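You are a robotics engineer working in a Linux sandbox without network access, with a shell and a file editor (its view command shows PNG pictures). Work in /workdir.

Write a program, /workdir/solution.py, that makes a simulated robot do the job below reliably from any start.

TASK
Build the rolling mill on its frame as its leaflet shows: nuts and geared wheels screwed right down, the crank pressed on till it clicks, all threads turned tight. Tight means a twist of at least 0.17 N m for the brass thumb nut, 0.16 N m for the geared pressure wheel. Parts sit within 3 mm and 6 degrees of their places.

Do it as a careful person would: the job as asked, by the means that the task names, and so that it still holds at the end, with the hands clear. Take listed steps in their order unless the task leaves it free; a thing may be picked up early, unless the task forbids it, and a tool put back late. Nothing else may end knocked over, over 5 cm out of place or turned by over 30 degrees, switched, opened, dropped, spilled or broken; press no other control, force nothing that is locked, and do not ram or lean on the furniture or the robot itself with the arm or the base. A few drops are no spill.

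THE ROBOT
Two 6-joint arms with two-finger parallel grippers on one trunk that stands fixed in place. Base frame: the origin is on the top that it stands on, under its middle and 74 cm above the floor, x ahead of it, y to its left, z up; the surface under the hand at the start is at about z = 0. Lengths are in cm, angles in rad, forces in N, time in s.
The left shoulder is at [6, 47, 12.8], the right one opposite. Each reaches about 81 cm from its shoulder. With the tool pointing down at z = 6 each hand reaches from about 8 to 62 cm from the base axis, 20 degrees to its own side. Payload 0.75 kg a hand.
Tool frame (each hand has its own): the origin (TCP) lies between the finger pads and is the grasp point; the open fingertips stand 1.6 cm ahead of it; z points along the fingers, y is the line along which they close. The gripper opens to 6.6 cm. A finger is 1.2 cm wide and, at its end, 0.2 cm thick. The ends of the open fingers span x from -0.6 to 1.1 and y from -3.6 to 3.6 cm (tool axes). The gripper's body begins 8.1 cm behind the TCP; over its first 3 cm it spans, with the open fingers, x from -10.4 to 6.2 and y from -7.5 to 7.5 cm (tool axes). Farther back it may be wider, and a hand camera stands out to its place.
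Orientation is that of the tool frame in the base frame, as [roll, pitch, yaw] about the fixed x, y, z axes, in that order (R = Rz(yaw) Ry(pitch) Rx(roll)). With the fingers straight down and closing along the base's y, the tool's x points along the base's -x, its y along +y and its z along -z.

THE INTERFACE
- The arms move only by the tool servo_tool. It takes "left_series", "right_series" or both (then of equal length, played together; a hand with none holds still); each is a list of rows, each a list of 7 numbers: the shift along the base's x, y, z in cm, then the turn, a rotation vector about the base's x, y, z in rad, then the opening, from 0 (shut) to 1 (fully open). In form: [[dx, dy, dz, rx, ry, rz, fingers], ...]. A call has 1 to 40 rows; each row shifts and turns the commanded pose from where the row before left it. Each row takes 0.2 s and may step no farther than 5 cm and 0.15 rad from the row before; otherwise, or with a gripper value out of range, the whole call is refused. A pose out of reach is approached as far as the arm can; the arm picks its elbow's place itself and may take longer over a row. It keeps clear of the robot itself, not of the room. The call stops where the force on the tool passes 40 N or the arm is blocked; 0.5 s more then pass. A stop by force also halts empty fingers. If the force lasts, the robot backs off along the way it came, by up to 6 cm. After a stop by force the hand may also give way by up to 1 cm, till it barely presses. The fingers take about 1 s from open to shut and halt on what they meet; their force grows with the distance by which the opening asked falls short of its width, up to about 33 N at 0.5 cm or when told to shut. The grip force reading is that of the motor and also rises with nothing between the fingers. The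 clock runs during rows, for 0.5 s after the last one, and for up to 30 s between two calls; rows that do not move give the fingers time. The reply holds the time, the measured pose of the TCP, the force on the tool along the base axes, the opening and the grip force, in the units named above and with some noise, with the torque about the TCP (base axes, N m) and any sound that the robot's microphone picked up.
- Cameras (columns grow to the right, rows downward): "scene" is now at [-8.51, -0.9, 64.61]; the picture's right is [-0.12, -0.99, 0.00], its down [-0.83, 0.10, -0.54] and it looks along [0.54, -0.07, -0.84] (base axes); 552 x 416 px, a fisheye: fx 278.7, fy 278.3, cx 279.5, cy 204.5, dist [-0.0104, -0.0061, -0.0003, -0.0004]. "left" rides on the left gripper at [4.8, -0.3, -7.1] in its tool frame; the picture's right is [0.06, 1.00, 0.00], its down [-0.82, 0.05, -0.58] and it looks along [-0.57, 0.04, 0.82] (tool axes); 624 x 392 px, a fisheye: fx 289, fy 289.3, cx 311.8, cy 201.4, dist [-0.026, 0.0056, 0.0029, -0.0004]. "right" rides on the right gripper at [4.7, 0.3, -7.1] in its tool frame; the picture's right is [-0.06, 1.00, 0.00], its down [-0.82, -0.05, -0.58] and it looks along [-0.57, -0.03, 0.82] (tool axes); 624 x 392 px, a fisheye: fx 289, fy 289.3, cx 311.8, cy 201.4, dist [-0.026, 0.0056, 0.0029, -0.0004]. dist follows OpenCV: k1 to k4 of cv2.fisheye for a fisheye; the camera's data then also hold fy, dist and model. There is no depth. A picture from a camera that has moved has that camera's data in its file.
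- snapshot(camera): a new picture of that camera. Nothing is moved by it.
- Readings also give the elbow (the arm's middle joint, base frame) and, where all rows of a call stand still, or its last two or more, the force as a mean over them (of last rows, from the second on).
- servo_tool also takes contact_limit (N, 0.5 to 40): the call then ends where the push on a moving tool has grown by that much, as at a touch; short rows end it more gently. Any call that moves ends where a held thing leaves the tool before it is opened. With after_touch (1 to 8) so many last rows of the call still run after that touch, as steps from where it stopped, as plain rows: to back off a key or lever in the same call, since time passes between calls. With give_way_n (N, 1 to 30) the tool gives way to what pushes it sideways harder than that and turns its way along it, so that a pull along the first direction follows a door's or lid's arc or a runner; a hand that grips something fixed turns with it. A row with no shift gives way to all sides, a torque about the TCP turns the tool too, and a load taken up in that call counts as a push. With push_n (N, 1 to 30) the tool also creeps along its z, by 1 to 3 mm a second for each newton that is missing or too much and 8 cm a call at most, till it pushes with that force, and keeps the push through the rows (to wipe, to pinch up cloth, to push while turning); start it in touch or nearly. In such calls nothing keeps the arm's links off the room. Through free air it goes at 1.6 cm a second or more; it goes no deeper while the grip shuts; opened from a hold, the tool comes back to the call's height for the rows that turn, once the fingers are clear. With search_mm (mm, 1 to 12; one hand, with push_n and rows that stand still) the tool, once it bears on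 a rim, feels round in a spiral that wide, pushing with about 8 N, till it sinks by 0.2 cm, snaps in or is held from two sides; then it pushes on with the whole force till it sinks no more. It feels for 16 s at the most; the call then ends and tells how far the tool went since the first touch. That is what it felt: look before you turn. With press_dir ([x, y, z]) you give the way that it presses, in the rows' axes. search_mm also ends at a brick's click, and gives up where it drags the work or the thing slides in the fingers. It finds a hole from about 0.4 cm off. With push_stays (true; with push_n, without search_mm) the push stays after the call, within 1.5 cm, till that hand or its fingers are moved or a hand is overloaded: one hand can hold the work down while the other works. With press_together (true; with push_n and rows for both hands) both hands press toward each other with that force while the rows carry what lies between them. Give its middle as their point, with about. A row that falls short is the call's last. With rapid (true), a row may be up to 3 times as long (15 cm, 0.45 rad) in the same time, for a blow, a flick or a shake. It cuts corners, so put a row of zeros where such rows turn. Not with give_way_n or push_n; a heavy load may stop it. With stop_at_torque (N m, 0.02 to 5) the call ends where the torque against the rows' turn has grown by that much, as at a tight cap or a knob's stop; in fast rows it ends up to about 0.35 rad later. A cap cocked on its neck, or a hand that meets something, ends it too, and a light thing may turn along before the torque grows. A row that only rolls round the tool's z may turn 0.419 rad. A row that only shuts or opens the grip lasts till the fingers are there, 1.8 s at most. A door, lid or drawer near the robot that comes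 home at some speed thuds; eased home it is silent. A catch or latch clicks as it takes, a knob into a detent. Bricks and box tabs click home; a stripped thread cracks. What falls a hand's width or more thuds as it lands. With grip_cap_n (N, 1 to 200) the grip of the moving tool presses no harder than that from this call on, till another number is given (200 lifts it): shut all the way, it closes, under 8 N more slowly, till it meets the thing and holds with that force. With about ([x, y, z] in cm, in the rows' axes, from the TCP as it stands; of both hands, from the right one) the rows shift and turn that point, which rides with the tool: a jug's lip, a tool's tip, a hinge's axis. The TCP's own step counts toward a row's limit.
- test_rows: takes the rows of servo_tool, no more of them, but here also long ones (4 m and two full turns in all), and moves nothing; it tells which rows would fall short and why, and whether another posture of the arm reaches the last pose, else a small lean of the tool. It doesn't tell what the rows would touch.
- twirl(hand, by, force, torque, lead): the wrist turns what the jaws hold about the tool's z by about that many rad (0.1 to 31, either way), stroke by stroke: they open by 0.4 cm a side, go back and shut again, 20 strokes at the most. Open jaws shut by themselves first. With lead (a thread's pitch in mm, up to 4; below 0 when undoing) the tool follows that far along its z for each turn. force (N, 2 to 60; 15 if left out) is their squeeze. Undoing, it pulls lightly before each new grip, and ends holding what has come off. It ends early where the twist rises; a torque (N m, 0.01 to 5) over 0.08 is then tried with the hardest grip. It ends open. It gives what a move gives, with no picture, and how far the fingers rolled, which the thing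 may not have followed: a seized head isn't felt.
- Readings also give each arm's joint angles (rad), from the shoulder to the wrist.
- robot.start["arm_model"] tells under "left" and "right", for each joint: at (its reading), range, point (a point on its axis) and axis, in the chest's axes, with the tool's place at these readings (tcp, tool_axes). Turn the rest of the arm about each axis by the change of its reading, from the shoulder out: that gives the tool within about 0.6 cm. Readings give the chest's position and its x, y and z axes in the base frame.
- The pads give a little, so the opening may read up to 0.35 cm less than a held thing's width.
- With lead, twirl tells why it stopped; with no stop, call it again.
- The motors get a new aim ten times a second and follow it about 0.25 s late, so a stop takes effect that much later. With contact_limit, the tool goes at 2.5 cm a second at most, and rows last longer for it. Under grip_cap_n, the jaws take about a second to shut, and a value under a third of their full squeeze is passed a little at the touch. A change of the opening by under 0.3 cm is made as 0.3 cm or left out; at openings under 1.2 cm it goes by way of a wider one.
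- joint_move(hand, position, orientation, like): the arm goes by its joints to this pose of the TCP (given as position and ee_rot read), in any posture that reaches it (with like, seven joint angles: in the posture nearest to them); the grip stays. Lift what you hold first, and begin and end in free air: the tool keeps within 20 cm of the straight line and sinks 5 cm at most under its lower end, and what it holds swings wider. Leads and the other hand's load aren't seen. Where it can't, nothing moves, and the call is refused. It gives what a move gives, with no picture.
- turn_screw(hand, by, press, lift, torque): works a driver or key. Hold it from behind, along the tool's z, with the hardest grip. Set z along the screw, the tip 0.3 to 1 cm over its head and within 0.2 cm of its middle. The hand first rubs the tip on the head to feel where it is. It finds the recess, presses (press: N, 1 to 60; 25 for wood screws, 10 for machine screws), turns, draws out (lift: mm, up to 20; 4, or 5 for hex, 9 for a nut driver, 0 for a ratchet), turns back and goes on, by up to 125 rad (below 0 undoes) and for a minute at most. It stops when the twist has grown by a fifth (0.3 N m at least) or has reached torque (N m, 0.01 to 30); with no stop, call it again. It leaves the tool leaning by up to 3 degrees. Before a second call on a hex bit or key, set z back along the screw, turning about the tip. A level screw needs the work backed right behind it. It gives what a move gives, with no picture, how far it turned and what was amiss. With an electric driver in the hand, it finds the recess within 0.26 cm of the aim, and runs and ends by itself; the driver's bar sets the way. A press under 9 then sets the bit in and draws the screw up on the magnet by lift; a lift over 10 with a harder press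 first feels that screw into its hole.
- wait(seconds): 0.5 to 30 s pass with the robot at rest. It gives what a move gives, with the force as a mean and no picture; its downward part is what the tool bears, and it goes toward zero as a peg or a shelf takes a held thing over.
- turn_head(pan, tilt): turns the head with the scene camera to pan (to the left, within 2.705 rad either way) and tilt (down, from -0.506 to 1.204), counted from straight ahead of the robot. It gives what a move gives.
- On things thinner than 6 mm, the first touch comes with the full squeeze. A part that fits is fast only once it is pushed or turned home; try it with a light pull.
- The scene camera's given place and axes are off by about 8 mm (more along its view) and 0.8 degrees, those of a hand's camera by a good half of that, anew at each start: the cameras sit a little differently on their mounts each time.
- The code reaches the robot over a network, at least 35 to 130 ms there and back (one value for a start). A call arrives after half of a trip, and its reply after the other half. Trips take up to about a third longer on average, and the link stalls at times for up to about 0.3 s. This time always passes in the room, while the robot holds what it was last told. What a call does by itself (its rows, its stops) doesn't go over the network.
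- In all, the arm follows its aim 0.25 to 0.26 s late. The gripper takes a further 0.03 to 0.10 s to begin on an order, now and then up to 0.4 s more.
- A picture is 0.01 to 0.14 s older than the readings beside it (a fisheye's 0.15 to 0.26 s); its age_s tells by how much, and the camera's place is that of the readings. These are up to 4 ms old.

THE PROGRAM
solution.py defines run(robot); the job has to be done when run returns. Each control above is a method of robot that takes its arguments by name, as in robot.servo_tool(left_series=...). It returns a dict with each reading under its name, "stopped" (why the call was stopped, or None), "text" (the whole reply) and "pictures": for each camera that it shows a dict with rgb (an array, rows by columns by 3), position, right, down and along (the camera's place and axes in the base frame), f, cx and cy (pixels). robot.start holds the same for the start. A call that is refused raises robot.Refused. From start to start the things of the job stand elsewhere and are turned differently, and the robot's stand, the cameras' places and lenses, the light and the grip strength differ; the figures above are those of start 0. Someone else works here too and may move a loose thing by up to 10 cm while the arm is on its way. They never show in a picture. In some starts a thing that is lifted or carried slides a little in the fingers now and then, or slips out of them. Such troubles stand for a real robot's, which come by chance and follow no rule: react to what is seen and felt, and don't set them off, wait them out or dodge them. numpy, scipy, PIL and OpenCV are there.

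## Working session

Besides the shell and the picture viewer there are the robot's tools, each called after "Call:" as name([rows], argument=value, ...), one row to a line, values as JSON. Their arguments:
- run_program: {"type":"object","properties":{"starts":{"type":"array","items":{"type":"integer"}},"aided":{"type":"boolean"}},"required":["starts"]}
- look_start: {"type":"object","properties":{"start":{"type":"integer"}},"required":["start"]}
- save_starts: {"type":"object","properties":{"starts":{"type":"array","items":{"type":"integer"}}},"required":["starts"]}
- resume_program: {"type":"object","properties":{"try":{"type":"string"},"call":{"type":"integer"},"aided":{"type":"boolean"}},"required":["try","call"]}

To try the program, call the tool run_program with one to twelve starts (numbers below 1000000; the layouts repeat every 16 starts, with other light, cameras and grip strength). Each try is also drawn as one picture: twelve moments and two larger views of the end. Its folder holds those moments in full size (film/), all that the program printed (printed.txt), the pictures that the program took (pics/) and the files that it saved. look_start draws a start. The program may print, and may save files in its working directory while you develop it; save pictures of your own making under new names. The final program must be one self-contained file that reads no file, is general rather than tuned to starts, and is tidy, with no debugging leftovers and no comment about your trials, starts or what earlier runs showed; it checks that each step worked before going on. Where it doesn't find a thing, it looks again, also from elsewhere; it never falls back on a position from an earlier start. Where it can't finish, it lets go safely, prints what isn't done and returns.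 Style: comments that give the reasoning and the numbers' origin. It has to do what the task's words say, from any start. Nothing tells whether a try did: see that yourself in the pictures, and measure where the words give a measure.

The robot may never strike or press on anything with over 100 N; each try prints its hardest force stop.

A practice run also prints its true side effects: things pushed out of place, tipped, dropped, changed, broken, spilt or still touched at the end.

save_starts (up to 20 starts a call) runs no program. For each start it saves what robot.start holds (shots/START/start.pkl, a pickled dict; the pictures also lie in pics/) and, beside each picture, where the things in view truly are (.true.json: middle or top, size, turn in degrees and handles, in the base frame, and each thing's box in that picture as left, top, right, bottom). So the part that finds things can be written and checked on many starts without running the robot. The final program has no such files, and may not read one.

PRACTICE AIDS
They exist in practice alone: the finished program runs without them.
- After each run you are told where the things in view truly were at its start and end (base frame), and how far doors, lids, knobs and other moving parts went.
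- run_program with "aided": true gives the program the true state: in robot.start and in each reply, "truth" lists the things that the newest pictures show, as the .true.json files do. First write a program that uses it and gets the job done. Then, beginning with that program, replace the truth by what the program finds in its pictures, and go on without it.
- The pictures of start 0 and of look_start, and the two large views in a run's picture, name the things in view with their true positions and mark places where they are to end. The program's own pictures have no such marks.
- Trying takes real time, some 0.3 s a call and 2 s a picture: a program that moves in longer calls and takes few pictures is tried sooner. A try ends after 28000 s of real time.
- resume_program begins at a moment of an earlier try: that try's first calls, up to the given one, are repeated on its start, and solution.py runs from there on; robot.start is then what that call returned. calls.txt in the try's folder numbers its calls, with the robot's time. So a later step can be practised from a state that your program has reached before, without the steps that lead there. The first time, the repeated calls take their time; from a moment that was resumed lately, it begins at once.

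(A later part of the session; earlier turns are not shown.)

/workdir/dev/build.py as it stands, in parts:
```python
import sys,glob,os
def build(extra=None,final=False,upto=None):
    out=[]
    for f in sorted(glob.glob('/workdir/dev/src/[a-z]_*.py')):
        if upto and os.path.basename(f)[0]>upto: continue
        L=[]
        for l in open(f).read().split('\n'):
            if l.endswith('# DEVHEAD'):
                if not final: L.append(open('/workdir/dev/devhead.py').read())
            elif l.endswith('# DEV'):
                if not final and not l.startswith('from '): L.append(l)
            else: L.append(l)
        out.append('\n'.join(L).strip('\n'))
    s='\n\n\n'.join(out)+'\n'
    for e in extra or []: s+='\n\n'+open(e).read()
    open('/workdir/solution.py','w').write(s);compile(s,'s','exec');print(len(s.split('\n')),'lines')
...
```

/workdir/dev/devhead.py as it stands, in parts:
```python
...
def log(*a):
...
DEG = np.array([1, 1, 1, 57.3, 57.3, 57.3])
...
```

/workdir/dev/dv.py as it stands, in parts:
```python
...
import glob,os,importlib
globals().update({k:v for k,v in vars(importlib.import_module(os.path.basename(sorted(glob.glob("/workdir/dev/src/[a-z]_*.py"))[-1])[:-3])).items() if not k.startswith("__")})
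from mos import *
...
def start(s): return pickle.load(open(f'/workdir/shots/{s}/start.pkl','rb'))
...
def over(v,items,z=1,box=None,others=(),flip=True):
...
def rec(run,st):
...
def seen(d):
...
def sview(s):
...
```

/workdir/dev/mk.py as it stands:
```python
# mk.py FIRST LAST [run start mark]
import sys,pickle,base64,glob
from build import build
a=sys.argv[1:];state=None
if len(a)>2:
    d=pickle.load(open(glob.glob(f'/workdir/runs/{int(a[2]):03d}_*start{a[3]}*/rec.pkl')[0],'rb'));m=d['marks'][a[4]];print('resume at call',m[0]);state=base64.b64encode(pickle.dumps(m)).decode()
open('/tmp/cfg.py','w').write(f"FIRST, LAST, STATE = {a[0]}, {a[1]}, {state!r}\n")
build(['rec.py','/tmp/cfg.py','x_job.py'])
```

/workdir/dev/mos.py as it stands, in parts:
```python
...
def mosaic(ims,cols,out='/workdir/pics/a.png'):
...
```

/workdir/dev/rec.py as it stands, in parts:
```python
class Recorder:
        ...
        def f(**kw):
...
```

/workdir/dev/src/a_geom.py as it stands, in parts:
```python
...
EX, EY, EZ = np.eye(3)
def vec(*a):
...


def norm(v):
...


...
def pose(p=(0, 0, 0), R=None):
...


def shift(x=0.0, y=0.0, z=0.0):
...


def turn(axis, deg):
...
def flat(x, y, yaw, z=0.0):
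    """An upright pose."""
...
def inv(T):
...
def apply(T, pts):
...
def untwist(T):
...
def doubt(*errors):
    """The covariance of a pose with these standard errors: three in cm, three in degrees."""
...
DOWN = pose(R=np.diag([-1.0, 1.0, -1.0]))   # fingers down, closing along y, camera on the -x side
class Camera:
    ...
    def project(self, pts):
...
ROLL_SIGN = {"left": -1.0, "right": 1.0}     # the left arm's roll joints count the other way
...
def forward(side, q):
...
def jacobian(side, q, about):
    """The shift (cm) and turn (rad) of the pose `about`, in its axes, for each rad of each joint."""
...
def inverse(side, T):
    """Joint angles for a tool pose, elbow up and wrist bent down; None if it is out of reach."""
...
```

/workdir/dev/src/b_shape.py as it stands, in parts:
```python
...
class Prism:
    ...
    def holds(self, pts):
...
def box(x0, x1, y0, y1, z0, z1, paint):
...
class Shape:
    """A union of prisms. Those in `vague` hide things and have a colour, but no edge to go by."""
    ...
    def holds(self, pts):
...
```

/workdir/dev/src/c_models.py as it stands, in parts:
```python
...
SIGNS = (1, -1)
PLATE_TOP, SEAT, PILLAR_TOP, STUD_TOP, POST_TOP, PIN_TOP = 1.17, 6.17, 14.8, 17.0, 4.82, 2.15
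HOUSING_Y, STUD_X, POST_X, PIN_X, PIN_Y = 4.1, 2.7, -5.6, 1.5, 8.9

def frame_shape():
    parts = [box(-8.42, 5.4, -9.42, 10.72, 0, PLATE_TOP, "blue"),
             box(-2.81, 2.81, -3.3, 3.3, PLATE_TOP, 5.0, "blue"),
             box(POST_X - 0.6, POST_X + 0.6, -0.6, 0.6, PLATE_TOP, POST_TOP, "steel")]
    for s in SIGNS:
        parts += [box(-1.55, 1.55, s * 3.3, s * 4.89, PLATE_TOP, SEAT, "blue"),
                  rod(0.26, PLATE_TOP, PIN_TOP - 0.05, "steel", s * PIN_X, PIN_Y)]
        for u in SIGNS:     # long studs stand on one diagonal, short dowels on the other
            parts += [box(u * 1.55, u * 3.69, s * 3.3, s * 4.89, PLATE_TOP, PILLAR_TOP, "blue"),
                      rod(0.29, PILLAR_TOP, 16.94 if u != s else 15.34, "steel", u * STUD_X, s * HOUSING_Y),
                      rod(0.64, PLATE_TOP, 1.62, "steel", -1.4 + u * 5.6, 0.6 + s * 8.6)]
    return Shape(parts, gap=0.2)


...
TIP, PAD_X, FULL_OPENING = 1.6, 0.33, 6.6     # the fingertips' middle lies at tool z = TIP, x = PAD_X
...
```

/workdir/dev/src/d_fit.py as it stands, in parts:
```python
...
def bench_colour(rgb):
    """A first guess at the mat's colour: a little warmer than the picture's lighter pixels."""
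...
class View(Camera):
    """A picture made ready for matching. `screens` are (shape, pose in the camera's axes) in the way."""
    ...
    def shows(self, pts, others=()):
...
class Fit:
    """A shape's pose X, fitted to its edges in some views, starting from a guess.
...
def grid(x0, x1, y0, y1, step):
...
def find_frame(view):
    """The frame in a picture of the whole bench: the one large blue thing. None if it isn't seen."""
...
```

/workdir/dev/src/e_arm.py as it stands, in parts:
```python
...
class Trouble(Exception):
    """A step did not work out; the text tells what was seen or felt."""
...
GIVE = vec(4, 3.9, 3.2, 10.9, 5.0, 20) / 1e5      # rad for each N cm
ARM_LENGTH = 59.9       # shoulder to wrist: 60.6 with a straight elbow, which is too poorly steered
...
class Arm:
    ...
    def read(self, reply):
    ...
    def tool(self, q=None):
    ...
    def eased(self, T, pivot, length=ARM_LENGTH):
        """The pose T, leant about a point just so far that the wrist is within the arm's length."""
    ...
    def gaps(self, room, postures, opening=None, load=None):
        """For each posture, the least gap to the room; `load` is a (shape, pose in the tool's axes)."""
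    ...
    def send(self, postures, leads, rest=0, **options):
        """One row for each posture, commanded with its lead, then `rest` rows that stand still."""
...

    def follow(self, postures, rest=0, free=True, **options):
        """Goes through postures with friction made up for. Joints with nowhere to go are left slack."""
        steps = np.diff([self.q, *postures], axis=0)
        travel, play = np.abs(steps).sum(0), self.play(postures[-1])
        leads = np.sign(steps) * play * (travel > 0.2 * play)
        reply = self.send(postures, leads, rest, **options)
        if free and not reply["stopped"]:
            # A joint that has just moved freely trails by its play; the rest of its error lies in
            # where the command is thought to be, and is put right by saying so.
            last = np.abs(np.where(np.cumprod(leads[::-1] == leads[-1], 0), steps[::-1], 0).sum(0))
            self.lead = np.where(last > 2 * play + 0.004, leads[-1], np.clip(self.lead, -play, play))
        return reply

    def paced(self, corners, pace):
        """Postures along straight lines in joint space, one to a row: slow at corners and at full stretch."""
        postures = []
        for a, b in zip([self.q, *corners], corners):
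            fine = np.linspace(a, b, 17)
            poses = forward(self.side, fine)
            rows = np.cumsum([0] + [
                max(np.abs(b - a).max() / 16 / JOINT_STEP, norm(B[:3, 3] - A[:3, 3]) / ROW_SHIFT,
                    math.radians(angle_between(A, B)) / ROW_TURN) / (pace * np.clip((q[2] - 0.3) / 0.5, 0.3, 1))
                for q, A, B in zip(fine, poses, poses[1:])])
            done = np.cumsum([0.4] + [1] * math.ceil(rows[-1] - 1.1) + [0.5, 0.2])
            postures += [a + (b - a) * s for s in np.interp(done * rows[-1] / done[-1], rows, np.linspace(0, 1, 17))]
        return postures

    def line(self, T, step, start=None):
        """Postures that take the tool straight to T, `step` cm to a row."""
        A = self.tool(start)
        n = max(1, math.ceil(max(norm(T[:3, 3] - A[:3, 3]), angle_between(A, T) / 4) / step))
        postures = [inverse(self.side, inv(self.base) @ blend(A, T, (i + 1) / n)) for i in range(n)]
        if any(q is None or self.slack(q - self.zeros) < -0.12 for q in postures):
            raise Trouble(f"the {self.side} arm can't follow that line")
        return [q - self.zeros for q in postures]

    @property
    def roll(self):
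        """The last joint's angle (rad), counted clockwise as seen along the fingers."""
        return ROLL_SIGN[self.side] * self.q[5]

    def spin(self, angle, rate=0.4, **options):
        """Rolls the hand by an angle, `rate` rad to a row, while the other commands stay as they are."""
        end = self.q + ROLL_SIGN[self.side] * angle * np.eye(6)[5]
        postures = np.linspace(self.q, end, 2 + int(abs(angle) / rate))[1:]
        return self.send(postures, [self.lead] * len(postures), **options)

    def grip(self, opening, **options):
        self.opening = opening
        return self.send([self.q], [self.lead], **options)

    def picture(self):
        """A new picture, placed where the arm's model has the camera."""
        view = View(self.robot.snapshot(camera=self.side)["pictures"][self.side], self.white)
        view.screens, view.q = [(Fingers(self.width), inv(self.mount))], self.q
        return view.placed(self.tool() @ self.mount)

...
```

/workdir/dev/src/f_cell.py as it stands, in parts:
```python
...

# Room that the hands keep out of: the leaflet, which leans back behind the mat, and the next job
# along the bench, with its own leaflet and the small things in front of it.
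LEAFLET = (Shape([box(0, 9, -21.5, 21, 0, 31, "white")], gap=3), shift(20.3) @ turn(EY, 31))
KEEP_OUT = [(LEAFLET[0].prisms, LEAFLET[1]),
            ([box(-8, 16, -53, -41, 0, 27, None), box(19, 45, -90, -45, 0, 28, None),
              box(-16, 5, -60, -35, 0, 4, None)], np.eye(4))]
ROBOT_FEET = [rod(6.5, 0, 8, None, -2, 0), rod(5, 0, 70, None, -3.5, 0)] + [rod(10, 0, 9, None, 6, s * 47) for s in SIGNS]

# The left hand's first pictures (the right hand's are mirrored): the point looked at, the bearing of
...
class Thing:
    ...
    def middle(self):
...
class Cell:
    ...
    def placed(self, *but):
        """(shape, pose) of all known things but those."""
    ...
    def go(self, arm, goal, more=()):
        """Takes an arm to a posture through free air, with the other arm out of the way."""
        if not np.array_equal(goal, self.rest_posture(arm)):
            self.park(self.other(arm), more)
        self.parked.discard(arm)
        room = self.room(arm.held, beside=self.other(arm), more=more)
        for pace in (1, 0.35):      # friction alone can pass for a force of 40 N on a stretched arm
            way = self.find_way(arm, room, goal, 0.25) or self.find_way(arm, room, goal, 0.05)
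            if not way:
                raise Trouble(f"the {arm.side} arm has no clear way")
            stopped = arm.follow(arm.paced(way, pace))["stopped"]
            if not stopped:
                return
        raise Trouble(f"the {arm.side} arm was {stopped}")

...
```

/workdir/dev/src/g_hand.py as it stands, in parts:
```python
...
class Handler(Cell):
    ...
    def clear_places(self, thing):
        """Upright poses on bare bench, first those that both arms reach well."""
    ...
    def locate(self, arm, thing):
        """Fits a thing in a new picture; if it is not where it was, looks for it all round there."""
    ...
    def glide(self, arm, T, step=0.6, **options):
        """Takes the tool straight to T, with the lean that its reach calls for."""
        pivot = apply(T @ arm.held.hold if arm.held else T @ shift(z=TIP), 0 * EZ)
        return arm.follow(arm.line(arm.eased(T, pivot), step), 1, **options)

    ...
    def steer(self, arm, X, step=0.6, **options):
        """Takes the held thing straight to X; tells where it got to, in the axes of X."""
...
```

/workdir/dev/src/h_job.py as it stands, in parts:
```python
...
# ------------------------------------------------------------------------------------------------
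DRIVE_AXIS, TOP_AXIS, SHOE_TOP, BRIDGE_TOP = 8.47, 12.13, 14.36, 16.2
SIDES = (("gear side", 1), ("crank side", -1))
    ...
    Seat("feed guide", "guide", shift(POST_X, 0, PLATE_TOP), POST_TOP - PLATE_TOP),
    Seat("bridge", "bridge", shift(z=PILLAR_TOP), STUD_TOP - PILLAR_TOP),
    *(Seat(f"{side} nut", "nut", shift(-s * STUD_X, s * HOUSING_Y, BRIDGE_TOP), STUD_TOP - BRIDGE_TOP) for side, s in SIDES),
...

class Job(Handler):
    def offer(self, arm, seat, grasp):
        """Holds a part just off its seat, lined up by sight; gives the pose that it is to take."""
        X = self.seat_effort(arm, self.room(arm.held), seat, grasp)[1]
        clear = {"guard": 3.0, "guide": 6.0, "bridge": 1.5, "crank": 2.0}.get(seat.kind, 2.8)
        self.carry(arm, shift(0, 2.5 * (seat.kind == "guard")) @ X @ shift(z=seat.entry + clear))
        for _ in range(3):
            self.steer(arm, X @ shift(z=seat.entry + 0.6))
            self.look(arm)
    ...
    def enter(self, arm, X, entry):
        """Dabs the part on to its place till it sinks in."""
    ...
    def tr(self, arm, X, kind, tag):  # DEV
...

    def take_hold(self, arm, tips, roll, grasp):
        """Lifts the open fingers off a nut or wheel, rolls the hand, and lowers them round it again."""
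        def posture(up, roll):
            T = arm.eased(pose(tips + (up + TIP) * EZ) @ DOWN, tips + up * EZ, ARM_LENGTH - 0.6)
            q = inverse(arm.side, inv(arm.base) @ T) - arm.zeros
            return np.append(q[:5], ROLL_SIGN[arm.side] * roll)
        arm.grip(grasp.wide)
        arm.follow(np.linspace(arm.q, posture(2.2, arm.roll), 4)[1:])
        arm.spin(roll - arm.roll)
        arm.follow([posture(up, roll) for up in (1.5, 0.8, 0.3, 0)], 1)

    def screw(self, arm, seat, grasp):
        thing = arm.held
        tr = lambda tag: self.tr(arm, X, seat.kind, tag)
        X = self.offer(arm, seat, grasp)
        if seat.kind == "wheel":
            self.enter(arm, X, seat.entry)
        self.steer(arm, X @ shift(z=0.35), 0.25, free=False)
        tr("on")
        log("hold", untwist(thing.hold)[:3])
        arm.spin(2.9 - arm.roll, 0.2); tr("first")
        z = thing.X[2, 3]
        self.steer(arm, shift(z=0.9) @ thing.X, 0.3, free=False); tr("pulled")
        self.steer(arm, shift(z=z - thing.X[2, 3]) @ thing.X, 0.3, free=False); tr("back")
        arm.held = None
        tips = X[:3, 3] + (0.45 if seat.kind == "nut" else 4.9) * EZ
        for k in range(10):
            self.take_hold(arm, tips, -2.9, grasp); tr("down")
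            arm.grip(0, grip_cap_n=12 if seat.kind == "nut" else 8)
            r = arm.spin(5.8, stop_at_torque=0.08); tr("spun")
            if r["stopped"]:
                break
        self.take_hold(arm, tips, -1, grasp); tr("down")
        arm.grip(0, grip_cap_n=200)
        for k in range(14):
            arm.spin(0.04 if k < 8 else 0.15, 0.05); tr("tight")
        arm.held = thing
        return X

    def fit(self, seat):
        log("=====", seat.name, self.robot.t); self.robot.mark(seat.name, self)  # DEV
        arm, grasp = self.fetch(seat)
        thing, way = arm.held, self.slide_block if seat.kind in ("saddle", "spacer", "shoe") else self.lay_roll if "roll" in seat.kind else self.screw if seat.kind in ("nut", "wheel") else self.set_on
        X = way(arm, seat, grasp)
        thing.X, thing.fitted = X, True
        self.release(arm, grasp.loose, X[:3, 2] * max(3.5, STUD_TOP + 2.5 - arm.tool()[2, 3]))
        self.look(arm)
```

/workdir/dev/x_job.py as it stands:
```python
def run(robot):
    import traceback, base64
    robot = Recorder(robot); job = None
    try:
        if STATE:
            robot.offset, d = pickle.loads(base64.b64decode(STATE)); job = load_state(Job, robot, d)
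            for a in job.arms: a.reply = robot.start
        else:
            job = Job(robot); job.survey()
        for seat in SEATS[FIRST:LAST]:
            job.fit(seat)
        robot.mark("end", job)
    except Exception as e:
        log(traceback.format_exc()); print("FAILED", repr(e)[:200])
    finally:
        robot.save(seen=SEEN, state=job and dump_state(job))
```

View /workdir/pics/a.png

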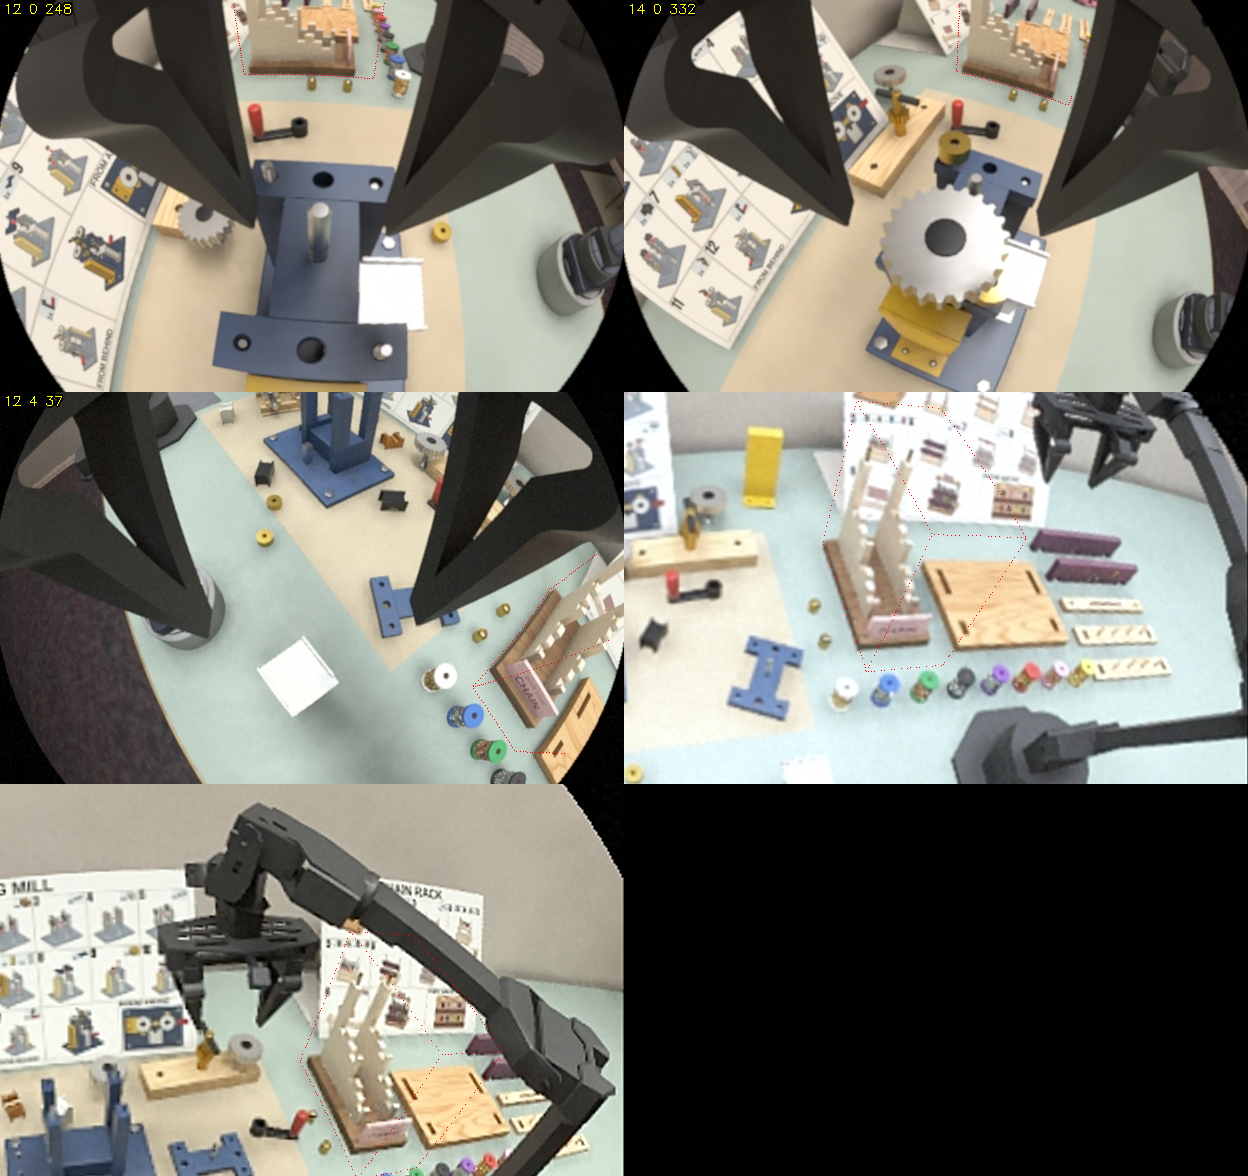

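```bash
cd /workdir/dev; cat > t32.py <<'E'
from dv import *
B=Shape([box(-6,15.5,-52,-42,0,2,'white')]+[box(x0,x1,-50.5,-43.3,2,h,'white') for x0,x1,h in ((-5,0,8),(0,5,11),(5,10,14),(10,14.5,19))],gap=0.3)
ims=[]
for run,st,i,b in ((12,0,248,(230,292,410,392)),(14,0,332,(150,282,330,392)),(12,4,37,(0,50,220,230))):
    v,items=sview(seen(rec(run,st))[i]);ims.append(over(v,[(B,np.eye(4))],600/(b[2]-b[0]),b))
for s in (4,3,0):
    v=View(start(s)['pictures']['scene'],bench_colour(start(s)['pictures']['scene']['rgb']));f=find_frame(v);v=v.placed(inv(f.X)@v.T);u=v.project(vec(5,-47,8)).astype(int);ims.append(over(v,[(B,np.eye(4))],3.3,(u[0]-90,u[1]-65,u[0]+90,u[1]+65),flip=False))
mosaic(ims,2)
E
python t32.py
```

```text
(no output)
```

View /workdir/pics/a.png

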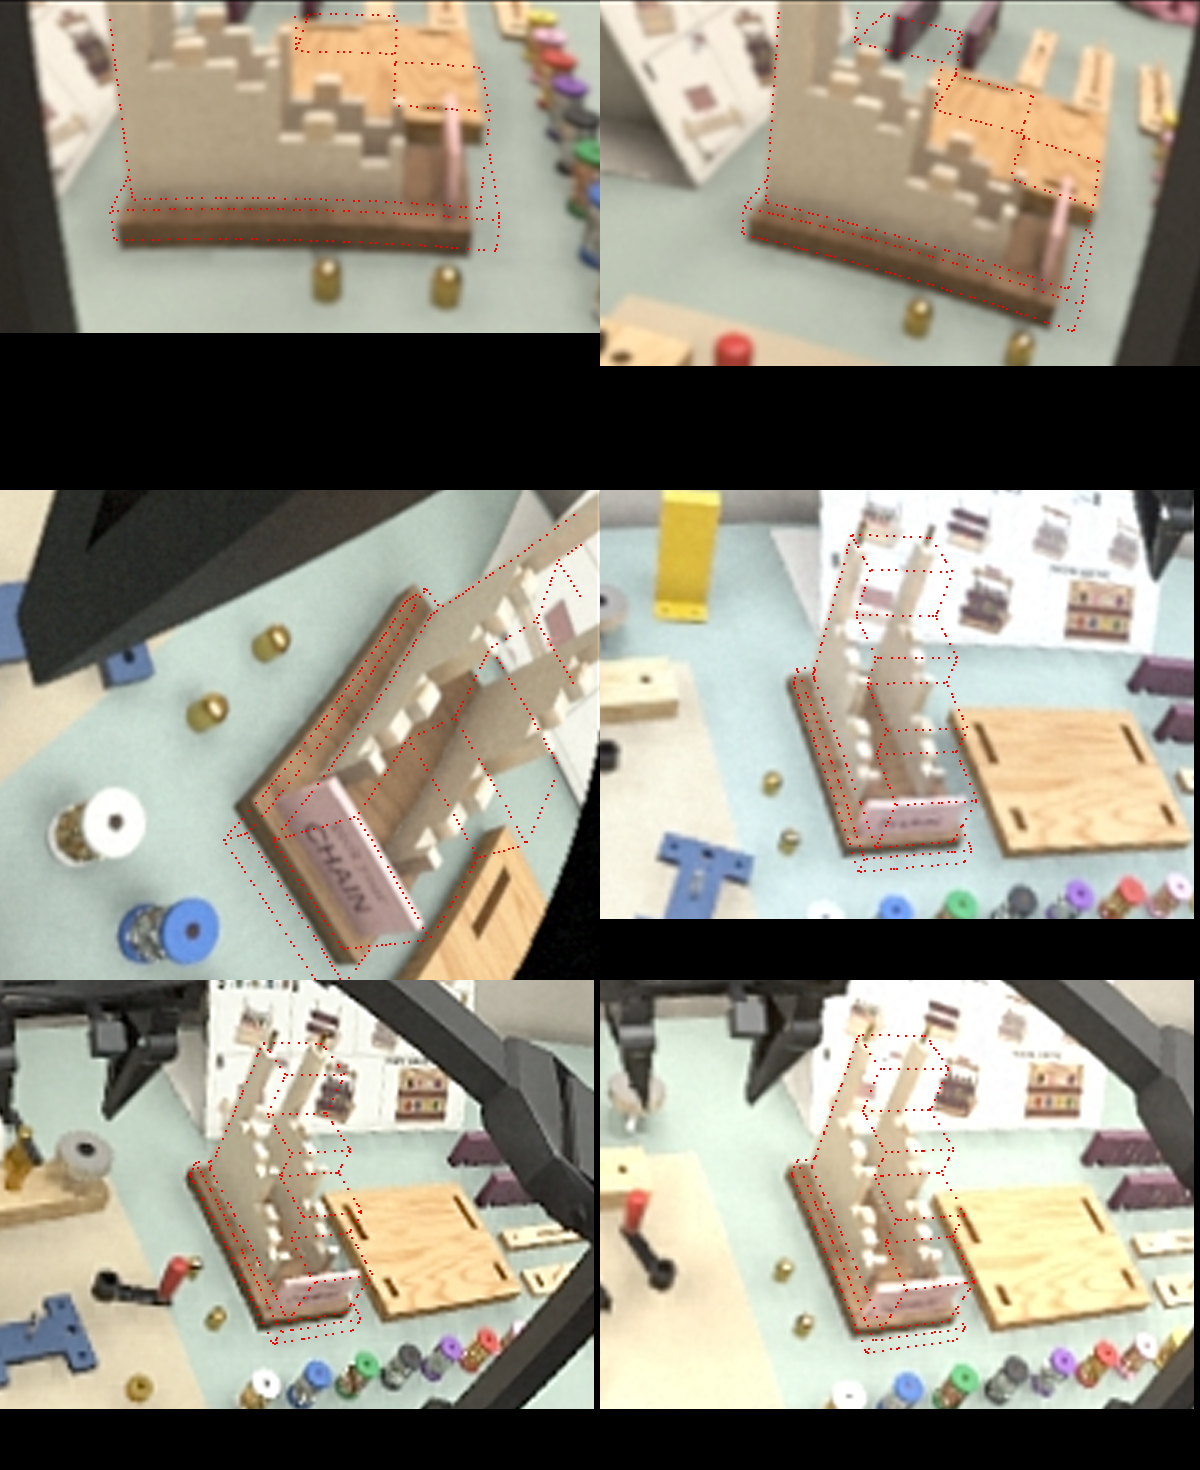

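```bash
cd /workdir/dev; cat > t33.py <<'E'
from dv import *
import c_models,inspect
src=inspect.getsource(c_models.frame_shape)
def mk(top=14.8,stud=16.94,dowel=15.34,seat=6.17,mid=5.0,post=4.82):
    g=dict(vars(c_models));g.update(PILLAR_TOP=top,SEAT=seat,POST_TOP=post);exec(src.replace('16.94',str(stud)).replace('15.34',str(dowel)).replace('PLATE_TOP, 5.0',f'PLATE_TOP, {mid}'),g);return g['frame_shape']()
V=[]
for run,st in ((12,0),(12,3),(12,4),(10,2)):
    S=seen(rec(run,st))
    for i in S:
        v,items=sview(S[i])
        if v.shows(np.array([(2.7*a,4.1*b,15.6) for a in SIGNS for b in SIGNS]),items[1:]).sum()>=3 and norm(v.T[:3,3]-(0,0,15))<30 and i<200: V.append((v,items[1:]))
print(len(V));V=V[::max(1,len(V)//14)]
def sc(**k):
    sh=mk(**k);F=[Fit([v],sh,np.eye(4),doubt(.3,.3,.3,1,1,1),o,v.T,reach=5) for v,o in V]
    print(k,np.mean([f.edges for f in F]).round(4),np.mean([apply(f.X,15*EZ)[2]-15 for f in F]).round(3))
for t in (14.7,14.8,14.9,15.0,15.1): sc(top=t)
for t in (16.85,17.05,17.15,17.25): sc(stud=t)
sc(top=15,stud=17.17,dowel=15.55,seat=6.25)
E
python t33.py
```

```text
65
{'top': 14.7} 0.5677 0.07
{'top': 14.8} 0.5774 0.0
{'top': 14.9} 0.5472 -0.071
{'top': 15.0} 0.5221 -0.145
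{'top': 15.1} 0.5097 -0.031
{'stud': 16.85} 0.5777 -0.0
{'stud': 17.05} 0.5796 0.001
{'stud': 17.15} 0.5766 -0.002
{'stud': 17.25} 0.5741 0.0
{'top': 15, 'stud': 17.17, 'dowel': 15.55, 'seat': 6.25} 0.5226 -0.141
```

```bash
cd /workdir/dev; cat > ed.py <<'E'
def sub(f,*pairs):
    p='/workdir/dev/src/'+f+'.py' if '.' not in f else f;s=open(p).read()
    for a,b in zip(pairs[::2],pairs[1::2]):
        assert s.count(a)==1,(s.count(a),a);s=s.replace(a,b)
    open(p,'w').write(s)
def between(f,a,b,new):
    p='/workdir/dev/src/'+f+'.py';s=open(p).read();i=s.index(a);j=s.index(b,i) if b else len(s)
    open(p,'w').write(s[:i]+new+s[j:])
E
python - <<'E'
from ed import *
sub('c_models','1.17, 6.17, 14.8, 17.0, 4.82, 2.15','1.17, 6.17, 14.8, 17.2, 4.82, 2.15','16.94 if u','17.05 if u')
between('f_cell','# Room that the hands','ROBOT_FEET','''# Room that the hands keep out of: the leaflet, which leans back behind the mat, and the next job
# along the bench, with its stepped rack, its own leaflet and the small things in front of it.
LEAFLET = (Shape([box(0, 9, -21.5, 21, 0, 31, "white")], gap=3), shift(20.3) @ turn(EY, 31))
KEEP_OUT = [(LEAFLET[0].prisms, LEAFLET[1]),
            ([box(-5.5, 5, -52, -41.5, 0, 9, None), box(5, 12, -52, -41.5, 0, 14, None),
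              box(11.5, 15.3, -50, -42, 0, 22, None), box(19, 45, -90, -45, 0, 28, None),
              box(-16, 5, -60, -35, 0, 4, None)], np.eye(4))]
''')
sub('f_cell','arm.follow(arm.paced(way, pace))','arm.follow(arm.paced(way, pace))')
between('e_arm','    def follow(','    def paced(','''    def follow(self, postures, free=True, **options):
        """Goes through postures with friction made up for, and comes to rest.

        A joint's command changes sides only when the joint has some way to go in the new direction."""
        play, mark, sides = self.play(postures[-1]), self.q, [np.zeros(6)]
        for q in postures:
            moves = (np.abs(q - mark) > 0.1 * play) | ((q - mark) * sides[-1] > 0)
            sides.append(np.where(moves, np.sign(q - mark), sides[-1]))
            mark = np.where(moves, q, mark)
        leads, steps = np.array(sides[1:]) * play, np.diff([self.q, *postures], axis=0)
        reply = self.send(postures, leads, 2, **options)
        if free and not reply["stopped"]:
            # A joint that has just moved freely trails by its play; the rest of its error lies in
            # where the command is thought to be, and is put right by saying so.
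            last = np.abs(np.where(np.cumprod(leads[::-1] == leads[-1], 0), steps[::-1], 0).sum(0))
            self.lead = np.where(last > 2 * play + 0.004, leads[-1], np.clip(self.lead, -play, play))
        return reply

    def press(self, q, point, force):
        """Aims at a posture, and beyond it by what the joints give under a force (N) at a point."""
        torques = force @ jacobian(self.side, q + self.zeros, inv(self.base) @ pose(point))[:3]
        lead = GIVE * torques + np.tanh(2 * GIVE * torques / self.play(q)) * self.play(q)
        return self.send(np.linspace(self.q, q, 6)[1:], np.linspace(self.lead, lead, 6)[1:], 2)

''')
between('e_arm','    def grip(','    def picture(','''    def grip(self, opening, **options):
        """Moves the fingers. The joints are slackened first, or the hand would creep on meanwhile."""
        self.send([self.q], [np.zeros(6)])
        self.opening = opening
        return self.send([self.q], [self.lead], **options)

''')
sub('g_hand','return arm.follow(arm.line(arm.eased(T, pivot), step), 1, **options)','return arm.follow(arm.line(arm.eased(T, pivot), step), **options)')
between('h_job','DRIVE_AXIS,','SIDES','DRIVE_AXIS, TOP_AXIS, SHOE_TOP, BRIDGE_BASE, BRIDGE_TOP = 8.47, 12.13, 14.45, 15.0, 16.2\n')
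sub('h_job','shift(z=PILLAR_TOP), STUD_TOP - PILLAR_TOP)','shift(z=BRIDGE_BASE), STUD_TOP - BRIDGE_BASE)')
between('h_job','    def take_hold(','    def fit(','''    def take_hold(self, arm, tips, roll, grasp):
        """Lifts the open fingers off a nut or wheel, rolls the hand, and lowers them round it again."""
        def posture(up, roll):
            T = arm.eased(pose(tips + (up + TIP) * EZ) @ DOWN, tips + up * EZ, ARM_LENGTH - 0.6)
            q = inverse(arm.side, inv(arm.base) @ T) - arm.zeros
            return np.append(q[:5], ROLL_SIGN[arm.side] * roll)
        arm.grip(grasp.wide)
        arm.follow(np.linspace(arm.q, posture(2.2, arm.roll), 3)[1:])
        arm.spin(roll - arm.roll)
        arm.follow([posture(up, roll) for up in (1.4, 0.5, 0)])

    def start_thread(self, arm, seat, grasp):
        """Sets a nut or wheel on, turns it under a light push, and tries by a pull whether it holds."""
        for _ in range(4):
            X = self.offer(arm, seat, grasp)
            self.enter(arm, X, seat.entry)
            self.steer(arm, X @ shift(z=0.3), 0.25, free=False)
            arm.spin(STROKE / 2 - arm.roll, 0.2)
            turned = arm.held.X
            if self.steer(arm, shift(z=0.9) @ turned, 0.3, free=False)[2] < -0.7:
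                return X
            self.steer(arm, shift(z=seat.entry + 1.5) @ turned, free=False)
        raise Trouble(f"the {seat.name} does not catch its thread")

    def screw(self, arm, seat, grasp):
        """Runs a nut or wheel down with a light grip, stroke by stroke, and then turns it tight."""
        X, thing, idle = self.start_thread(arm, seat, grasp), arm.held, []
        arm.held, tips = None, X[:3, 3] + (0.5 if seat.kind == "nut" else 4.9) * EZ
        for _ in range(14):
            self.take_hold(arm, tips, -STROKE / 2, grasp)
            self.tr(arm, X, seat.kind, "down")  # DEV
            arm.grip(0, grip_cap_n=14 if seat.kind == "nut" else 9)
            stopped = arm.spin(STROKE, stop_at_torque=0.08)["stopped"]
            self.tr(arm, X, seat.kind, "spun")  # DEV
            if stopped:
                break
            idle.append(arm.twist)
        for _ in range(2):
            self.take_hold(arm, tips, -0.5, grasp)
            arm.grip(0, grip_cap_n=200)
            for _ in range(16):
                arm.spin(0.06)
                self.tr(arm, X, seat.kind, "tight")  # DEV
                if arm.twist - np.median(idle) > 0.3:
                    break
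        arm.held = thing
        return X

    def press_crank(self, arm, seat, grasp):
        X = self.offer(arm, seat, grasp)
        self.enter(arm, X, seat.entry)
        for force in (8, 16, 24, 30):
            reply = arm.press(arm.line(X @ inv(arm.held.hold), 99)[0], X[:3, 3], -force * X[:3, 2])
            log("press", force, untwist(inv(X) @ arm.held.X) * DEG, reply[arm.side + "_force"], [k for k in reply if k[:4] not in "leftrighches"])  # DEV
            if "click" in reply["text"]:
                break
        return X

''')
sub('h_job','class Job(Handler):','STROKE = 5.8    # rad: what the hand\'s last joint can turn, less a margin\n\n\nclass Job(Handler):','self.screw if seat.kind in ("nut", "wheel") else self.set_on','self.screw if seat.kind in ("nut", "wheel") else self.press_crank if seat.kind == "crank" else self.set_on',
 'X[:3, 2] * max(3.5, STUD_TOP + 2.5 - arm.tool()[2, 3])','-5 * arm.tool()[:3, 2] if seat.kind == "crank" else EZ * max(3.5, STUD_TOP + 2.5 - arm.tool()[2, 3])')
sub('e_arm','    def spin(','''    @property
    def twist(self):
        """The torque (N m) against a clockwise roll of the hand, with the joint's own friction."""
        return -np.dot(self.reply[self.side + "_wrist_torque"], forward(self.side, self.q)[:3, 2])

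    def spin(''')
E
sed -i 's/d=rec(9,st);c=load_state(Job,None,d\[.state.\])/d=rec(9,st) if st else rec(12,0);c=load_state(Job,None,d["state"] if st else d["marks"]["gear side saddle"][1])/' t24.py; (python t24.py 0 1 2 3 > /tmp/a &  python t24.py 4 5 6 7 > /tmp/b; wait; cat /tmp/a /tmp/b)
```

```text
0 9 saddle:l0(1) saddle:l12(2) drive roll:l0(1) spacer:l0(1) spacer:l-12(2) top roll:l0(1) shoe:l0(2) shoe:r0(2) guard:l0(1) guide:l-12(1) bridge:l0(2) nut:l0(2) nut:r0(4) wheel:r0R(11) wheel:r0(3) tee:r36(7) crank:r-24(4)
1 10 saddle:l0(1) saddle:l-12(2) drive roll:l0(1) spacer:l0(1) spacer:l12R(13) top roll:l0(1) shoe:l0(2) shoe:l-12(2) guard:l-12(1) guide:l12(1) bridge:r-12(3) nut:l0(2) nut:r0(4) wheel:r0R(11) wheel:r0(4) tee:r36(7) crank:r-24(4)
2 10 saddle:l0(1) saddle:l12(2) drive roll:l0(1) spacer:l0(1) spacer:r12(2) top roll:l0(1) shoe:l0(1) shoe:l-12(2) guard:l0(1) guide:r-12(2) bridge:r0R(14) nut:l0(1) nut:r0(4) wheel:r0R(11) wheel:r0(3) tee:r36(7) crank:r0R(15)
3 12 saddle:r-12(2) saddle:l0R(12) drive roll:r0(1) spacer:l24(3) spacer:r0R(12) top roll:r0(2) shoe:l12(4) shoe:r36(7) guard:r0(1) guide:r12(1) bridge:r0(1) nut:r0(1) nut:r0(1) wheel:r0(1) wheel:r0(1) tee:r0(1) crank:r24(4)
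4 10 saddle:l0(1) saddle:l12(2) drive roll:l0(1) spacer:l0(1) spacer:l0(1) top roll:l0(1) shoe:l0(1) shoe:l0(1) guard:r-24R(13) guide:l-12(2) bridge:r0R(13) nut:l0(1) nut:l0(1) wheel:l0(2) wheel:r-12R(12) tee:l48(11) crank:r-24(4)
5 11 saddle:l0(1) saddle:l-12(2) drive roll:l0(1) spacer:l0(1) spacer:l-12(2) top roll:l0(1) shoe:l0(2) shoe:l12(2) guard:l-24R(13) guide:r-12(2) bridge:l0(1) nut:r0R(12) nut:r0(5) wheel:r0R(11) wheel:r0(4) tee:r36(7) crank:r-24(4)
6 11 saddle:l0(1) saddle:l12(2) drive roll:l0(1) spacer:l0(1) spacer:l-12(2) top roll:l0(1) shoe:l0(2) shoe:l-24(6) guard:r0R(12) guide:r-12(2) bridge:r0R(13) nut:l0(1) nut:r0(4) wheel:r0R(11) wheel:r-12R(14) tee:r36(7) crank:r24(4)
7 9 saddle:l12(3) saddle:r-24(3) drive roll:NONE[l picks 22 ends 2 both 0] spacer:r0(1) spacer:l0R(11) top roll:l-24(5) shoe:l12(3) shoe:l0R(12) guard:r0(1) guide:r12(1) bridge:r0(1) nut:r0(2) nut:r0(2) wheel:r0(1) wheel:r0(1) tee:r0(1) crank:r-24(4)
```

```bash
cd /workdir/dev; python - <<'E'
from ed import *
between('g_hand','    def clear_places(','    def locate(','''    def clear_places(self, thing):
        """Upright poses on bare bench, 2 cm clear all round; first those that both arms reach well."""
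        room, spots = self.room(thing), apply(self.base, np.insert(grid(10, 43, -33, 33, 3), 2, 0, axis=1))
        skin = thing.shape.skin[::len(thing.shape.skin) // 60]
        for spot in sorted(spots, key=lambda p: norm(p - apply(self.base, vec(18, 0, 0)))):
            for yaw in range(0, 360, 45):
                X = flat(*spot[:2], yaw) @ pose(-np.append(thing.shape.middle[:2], thing.shape.floor))
                if room.gaps(np.maximum(apply(X, skin), (-99, -99, 2.6))).min() > 2.5:
                    yield X

''')
E
python t24.py 7; python mk.py 0 17
```

```text
7 10 saddle:l12(3) saddle:r-24(3) drive roll:l0R(12) spacer:r0(1) spacer:l0R(11) top roll:l-24(5) shoe:l12(3) shoe:l0R(12) guard:r0(1) guide:r12(1) bridge:r0(1) nut:r0(2) nut:r0(2) wheel:r0(1) wheel:r0(1) tee:r0(1) crank:r-24(4)
1871 lines
```

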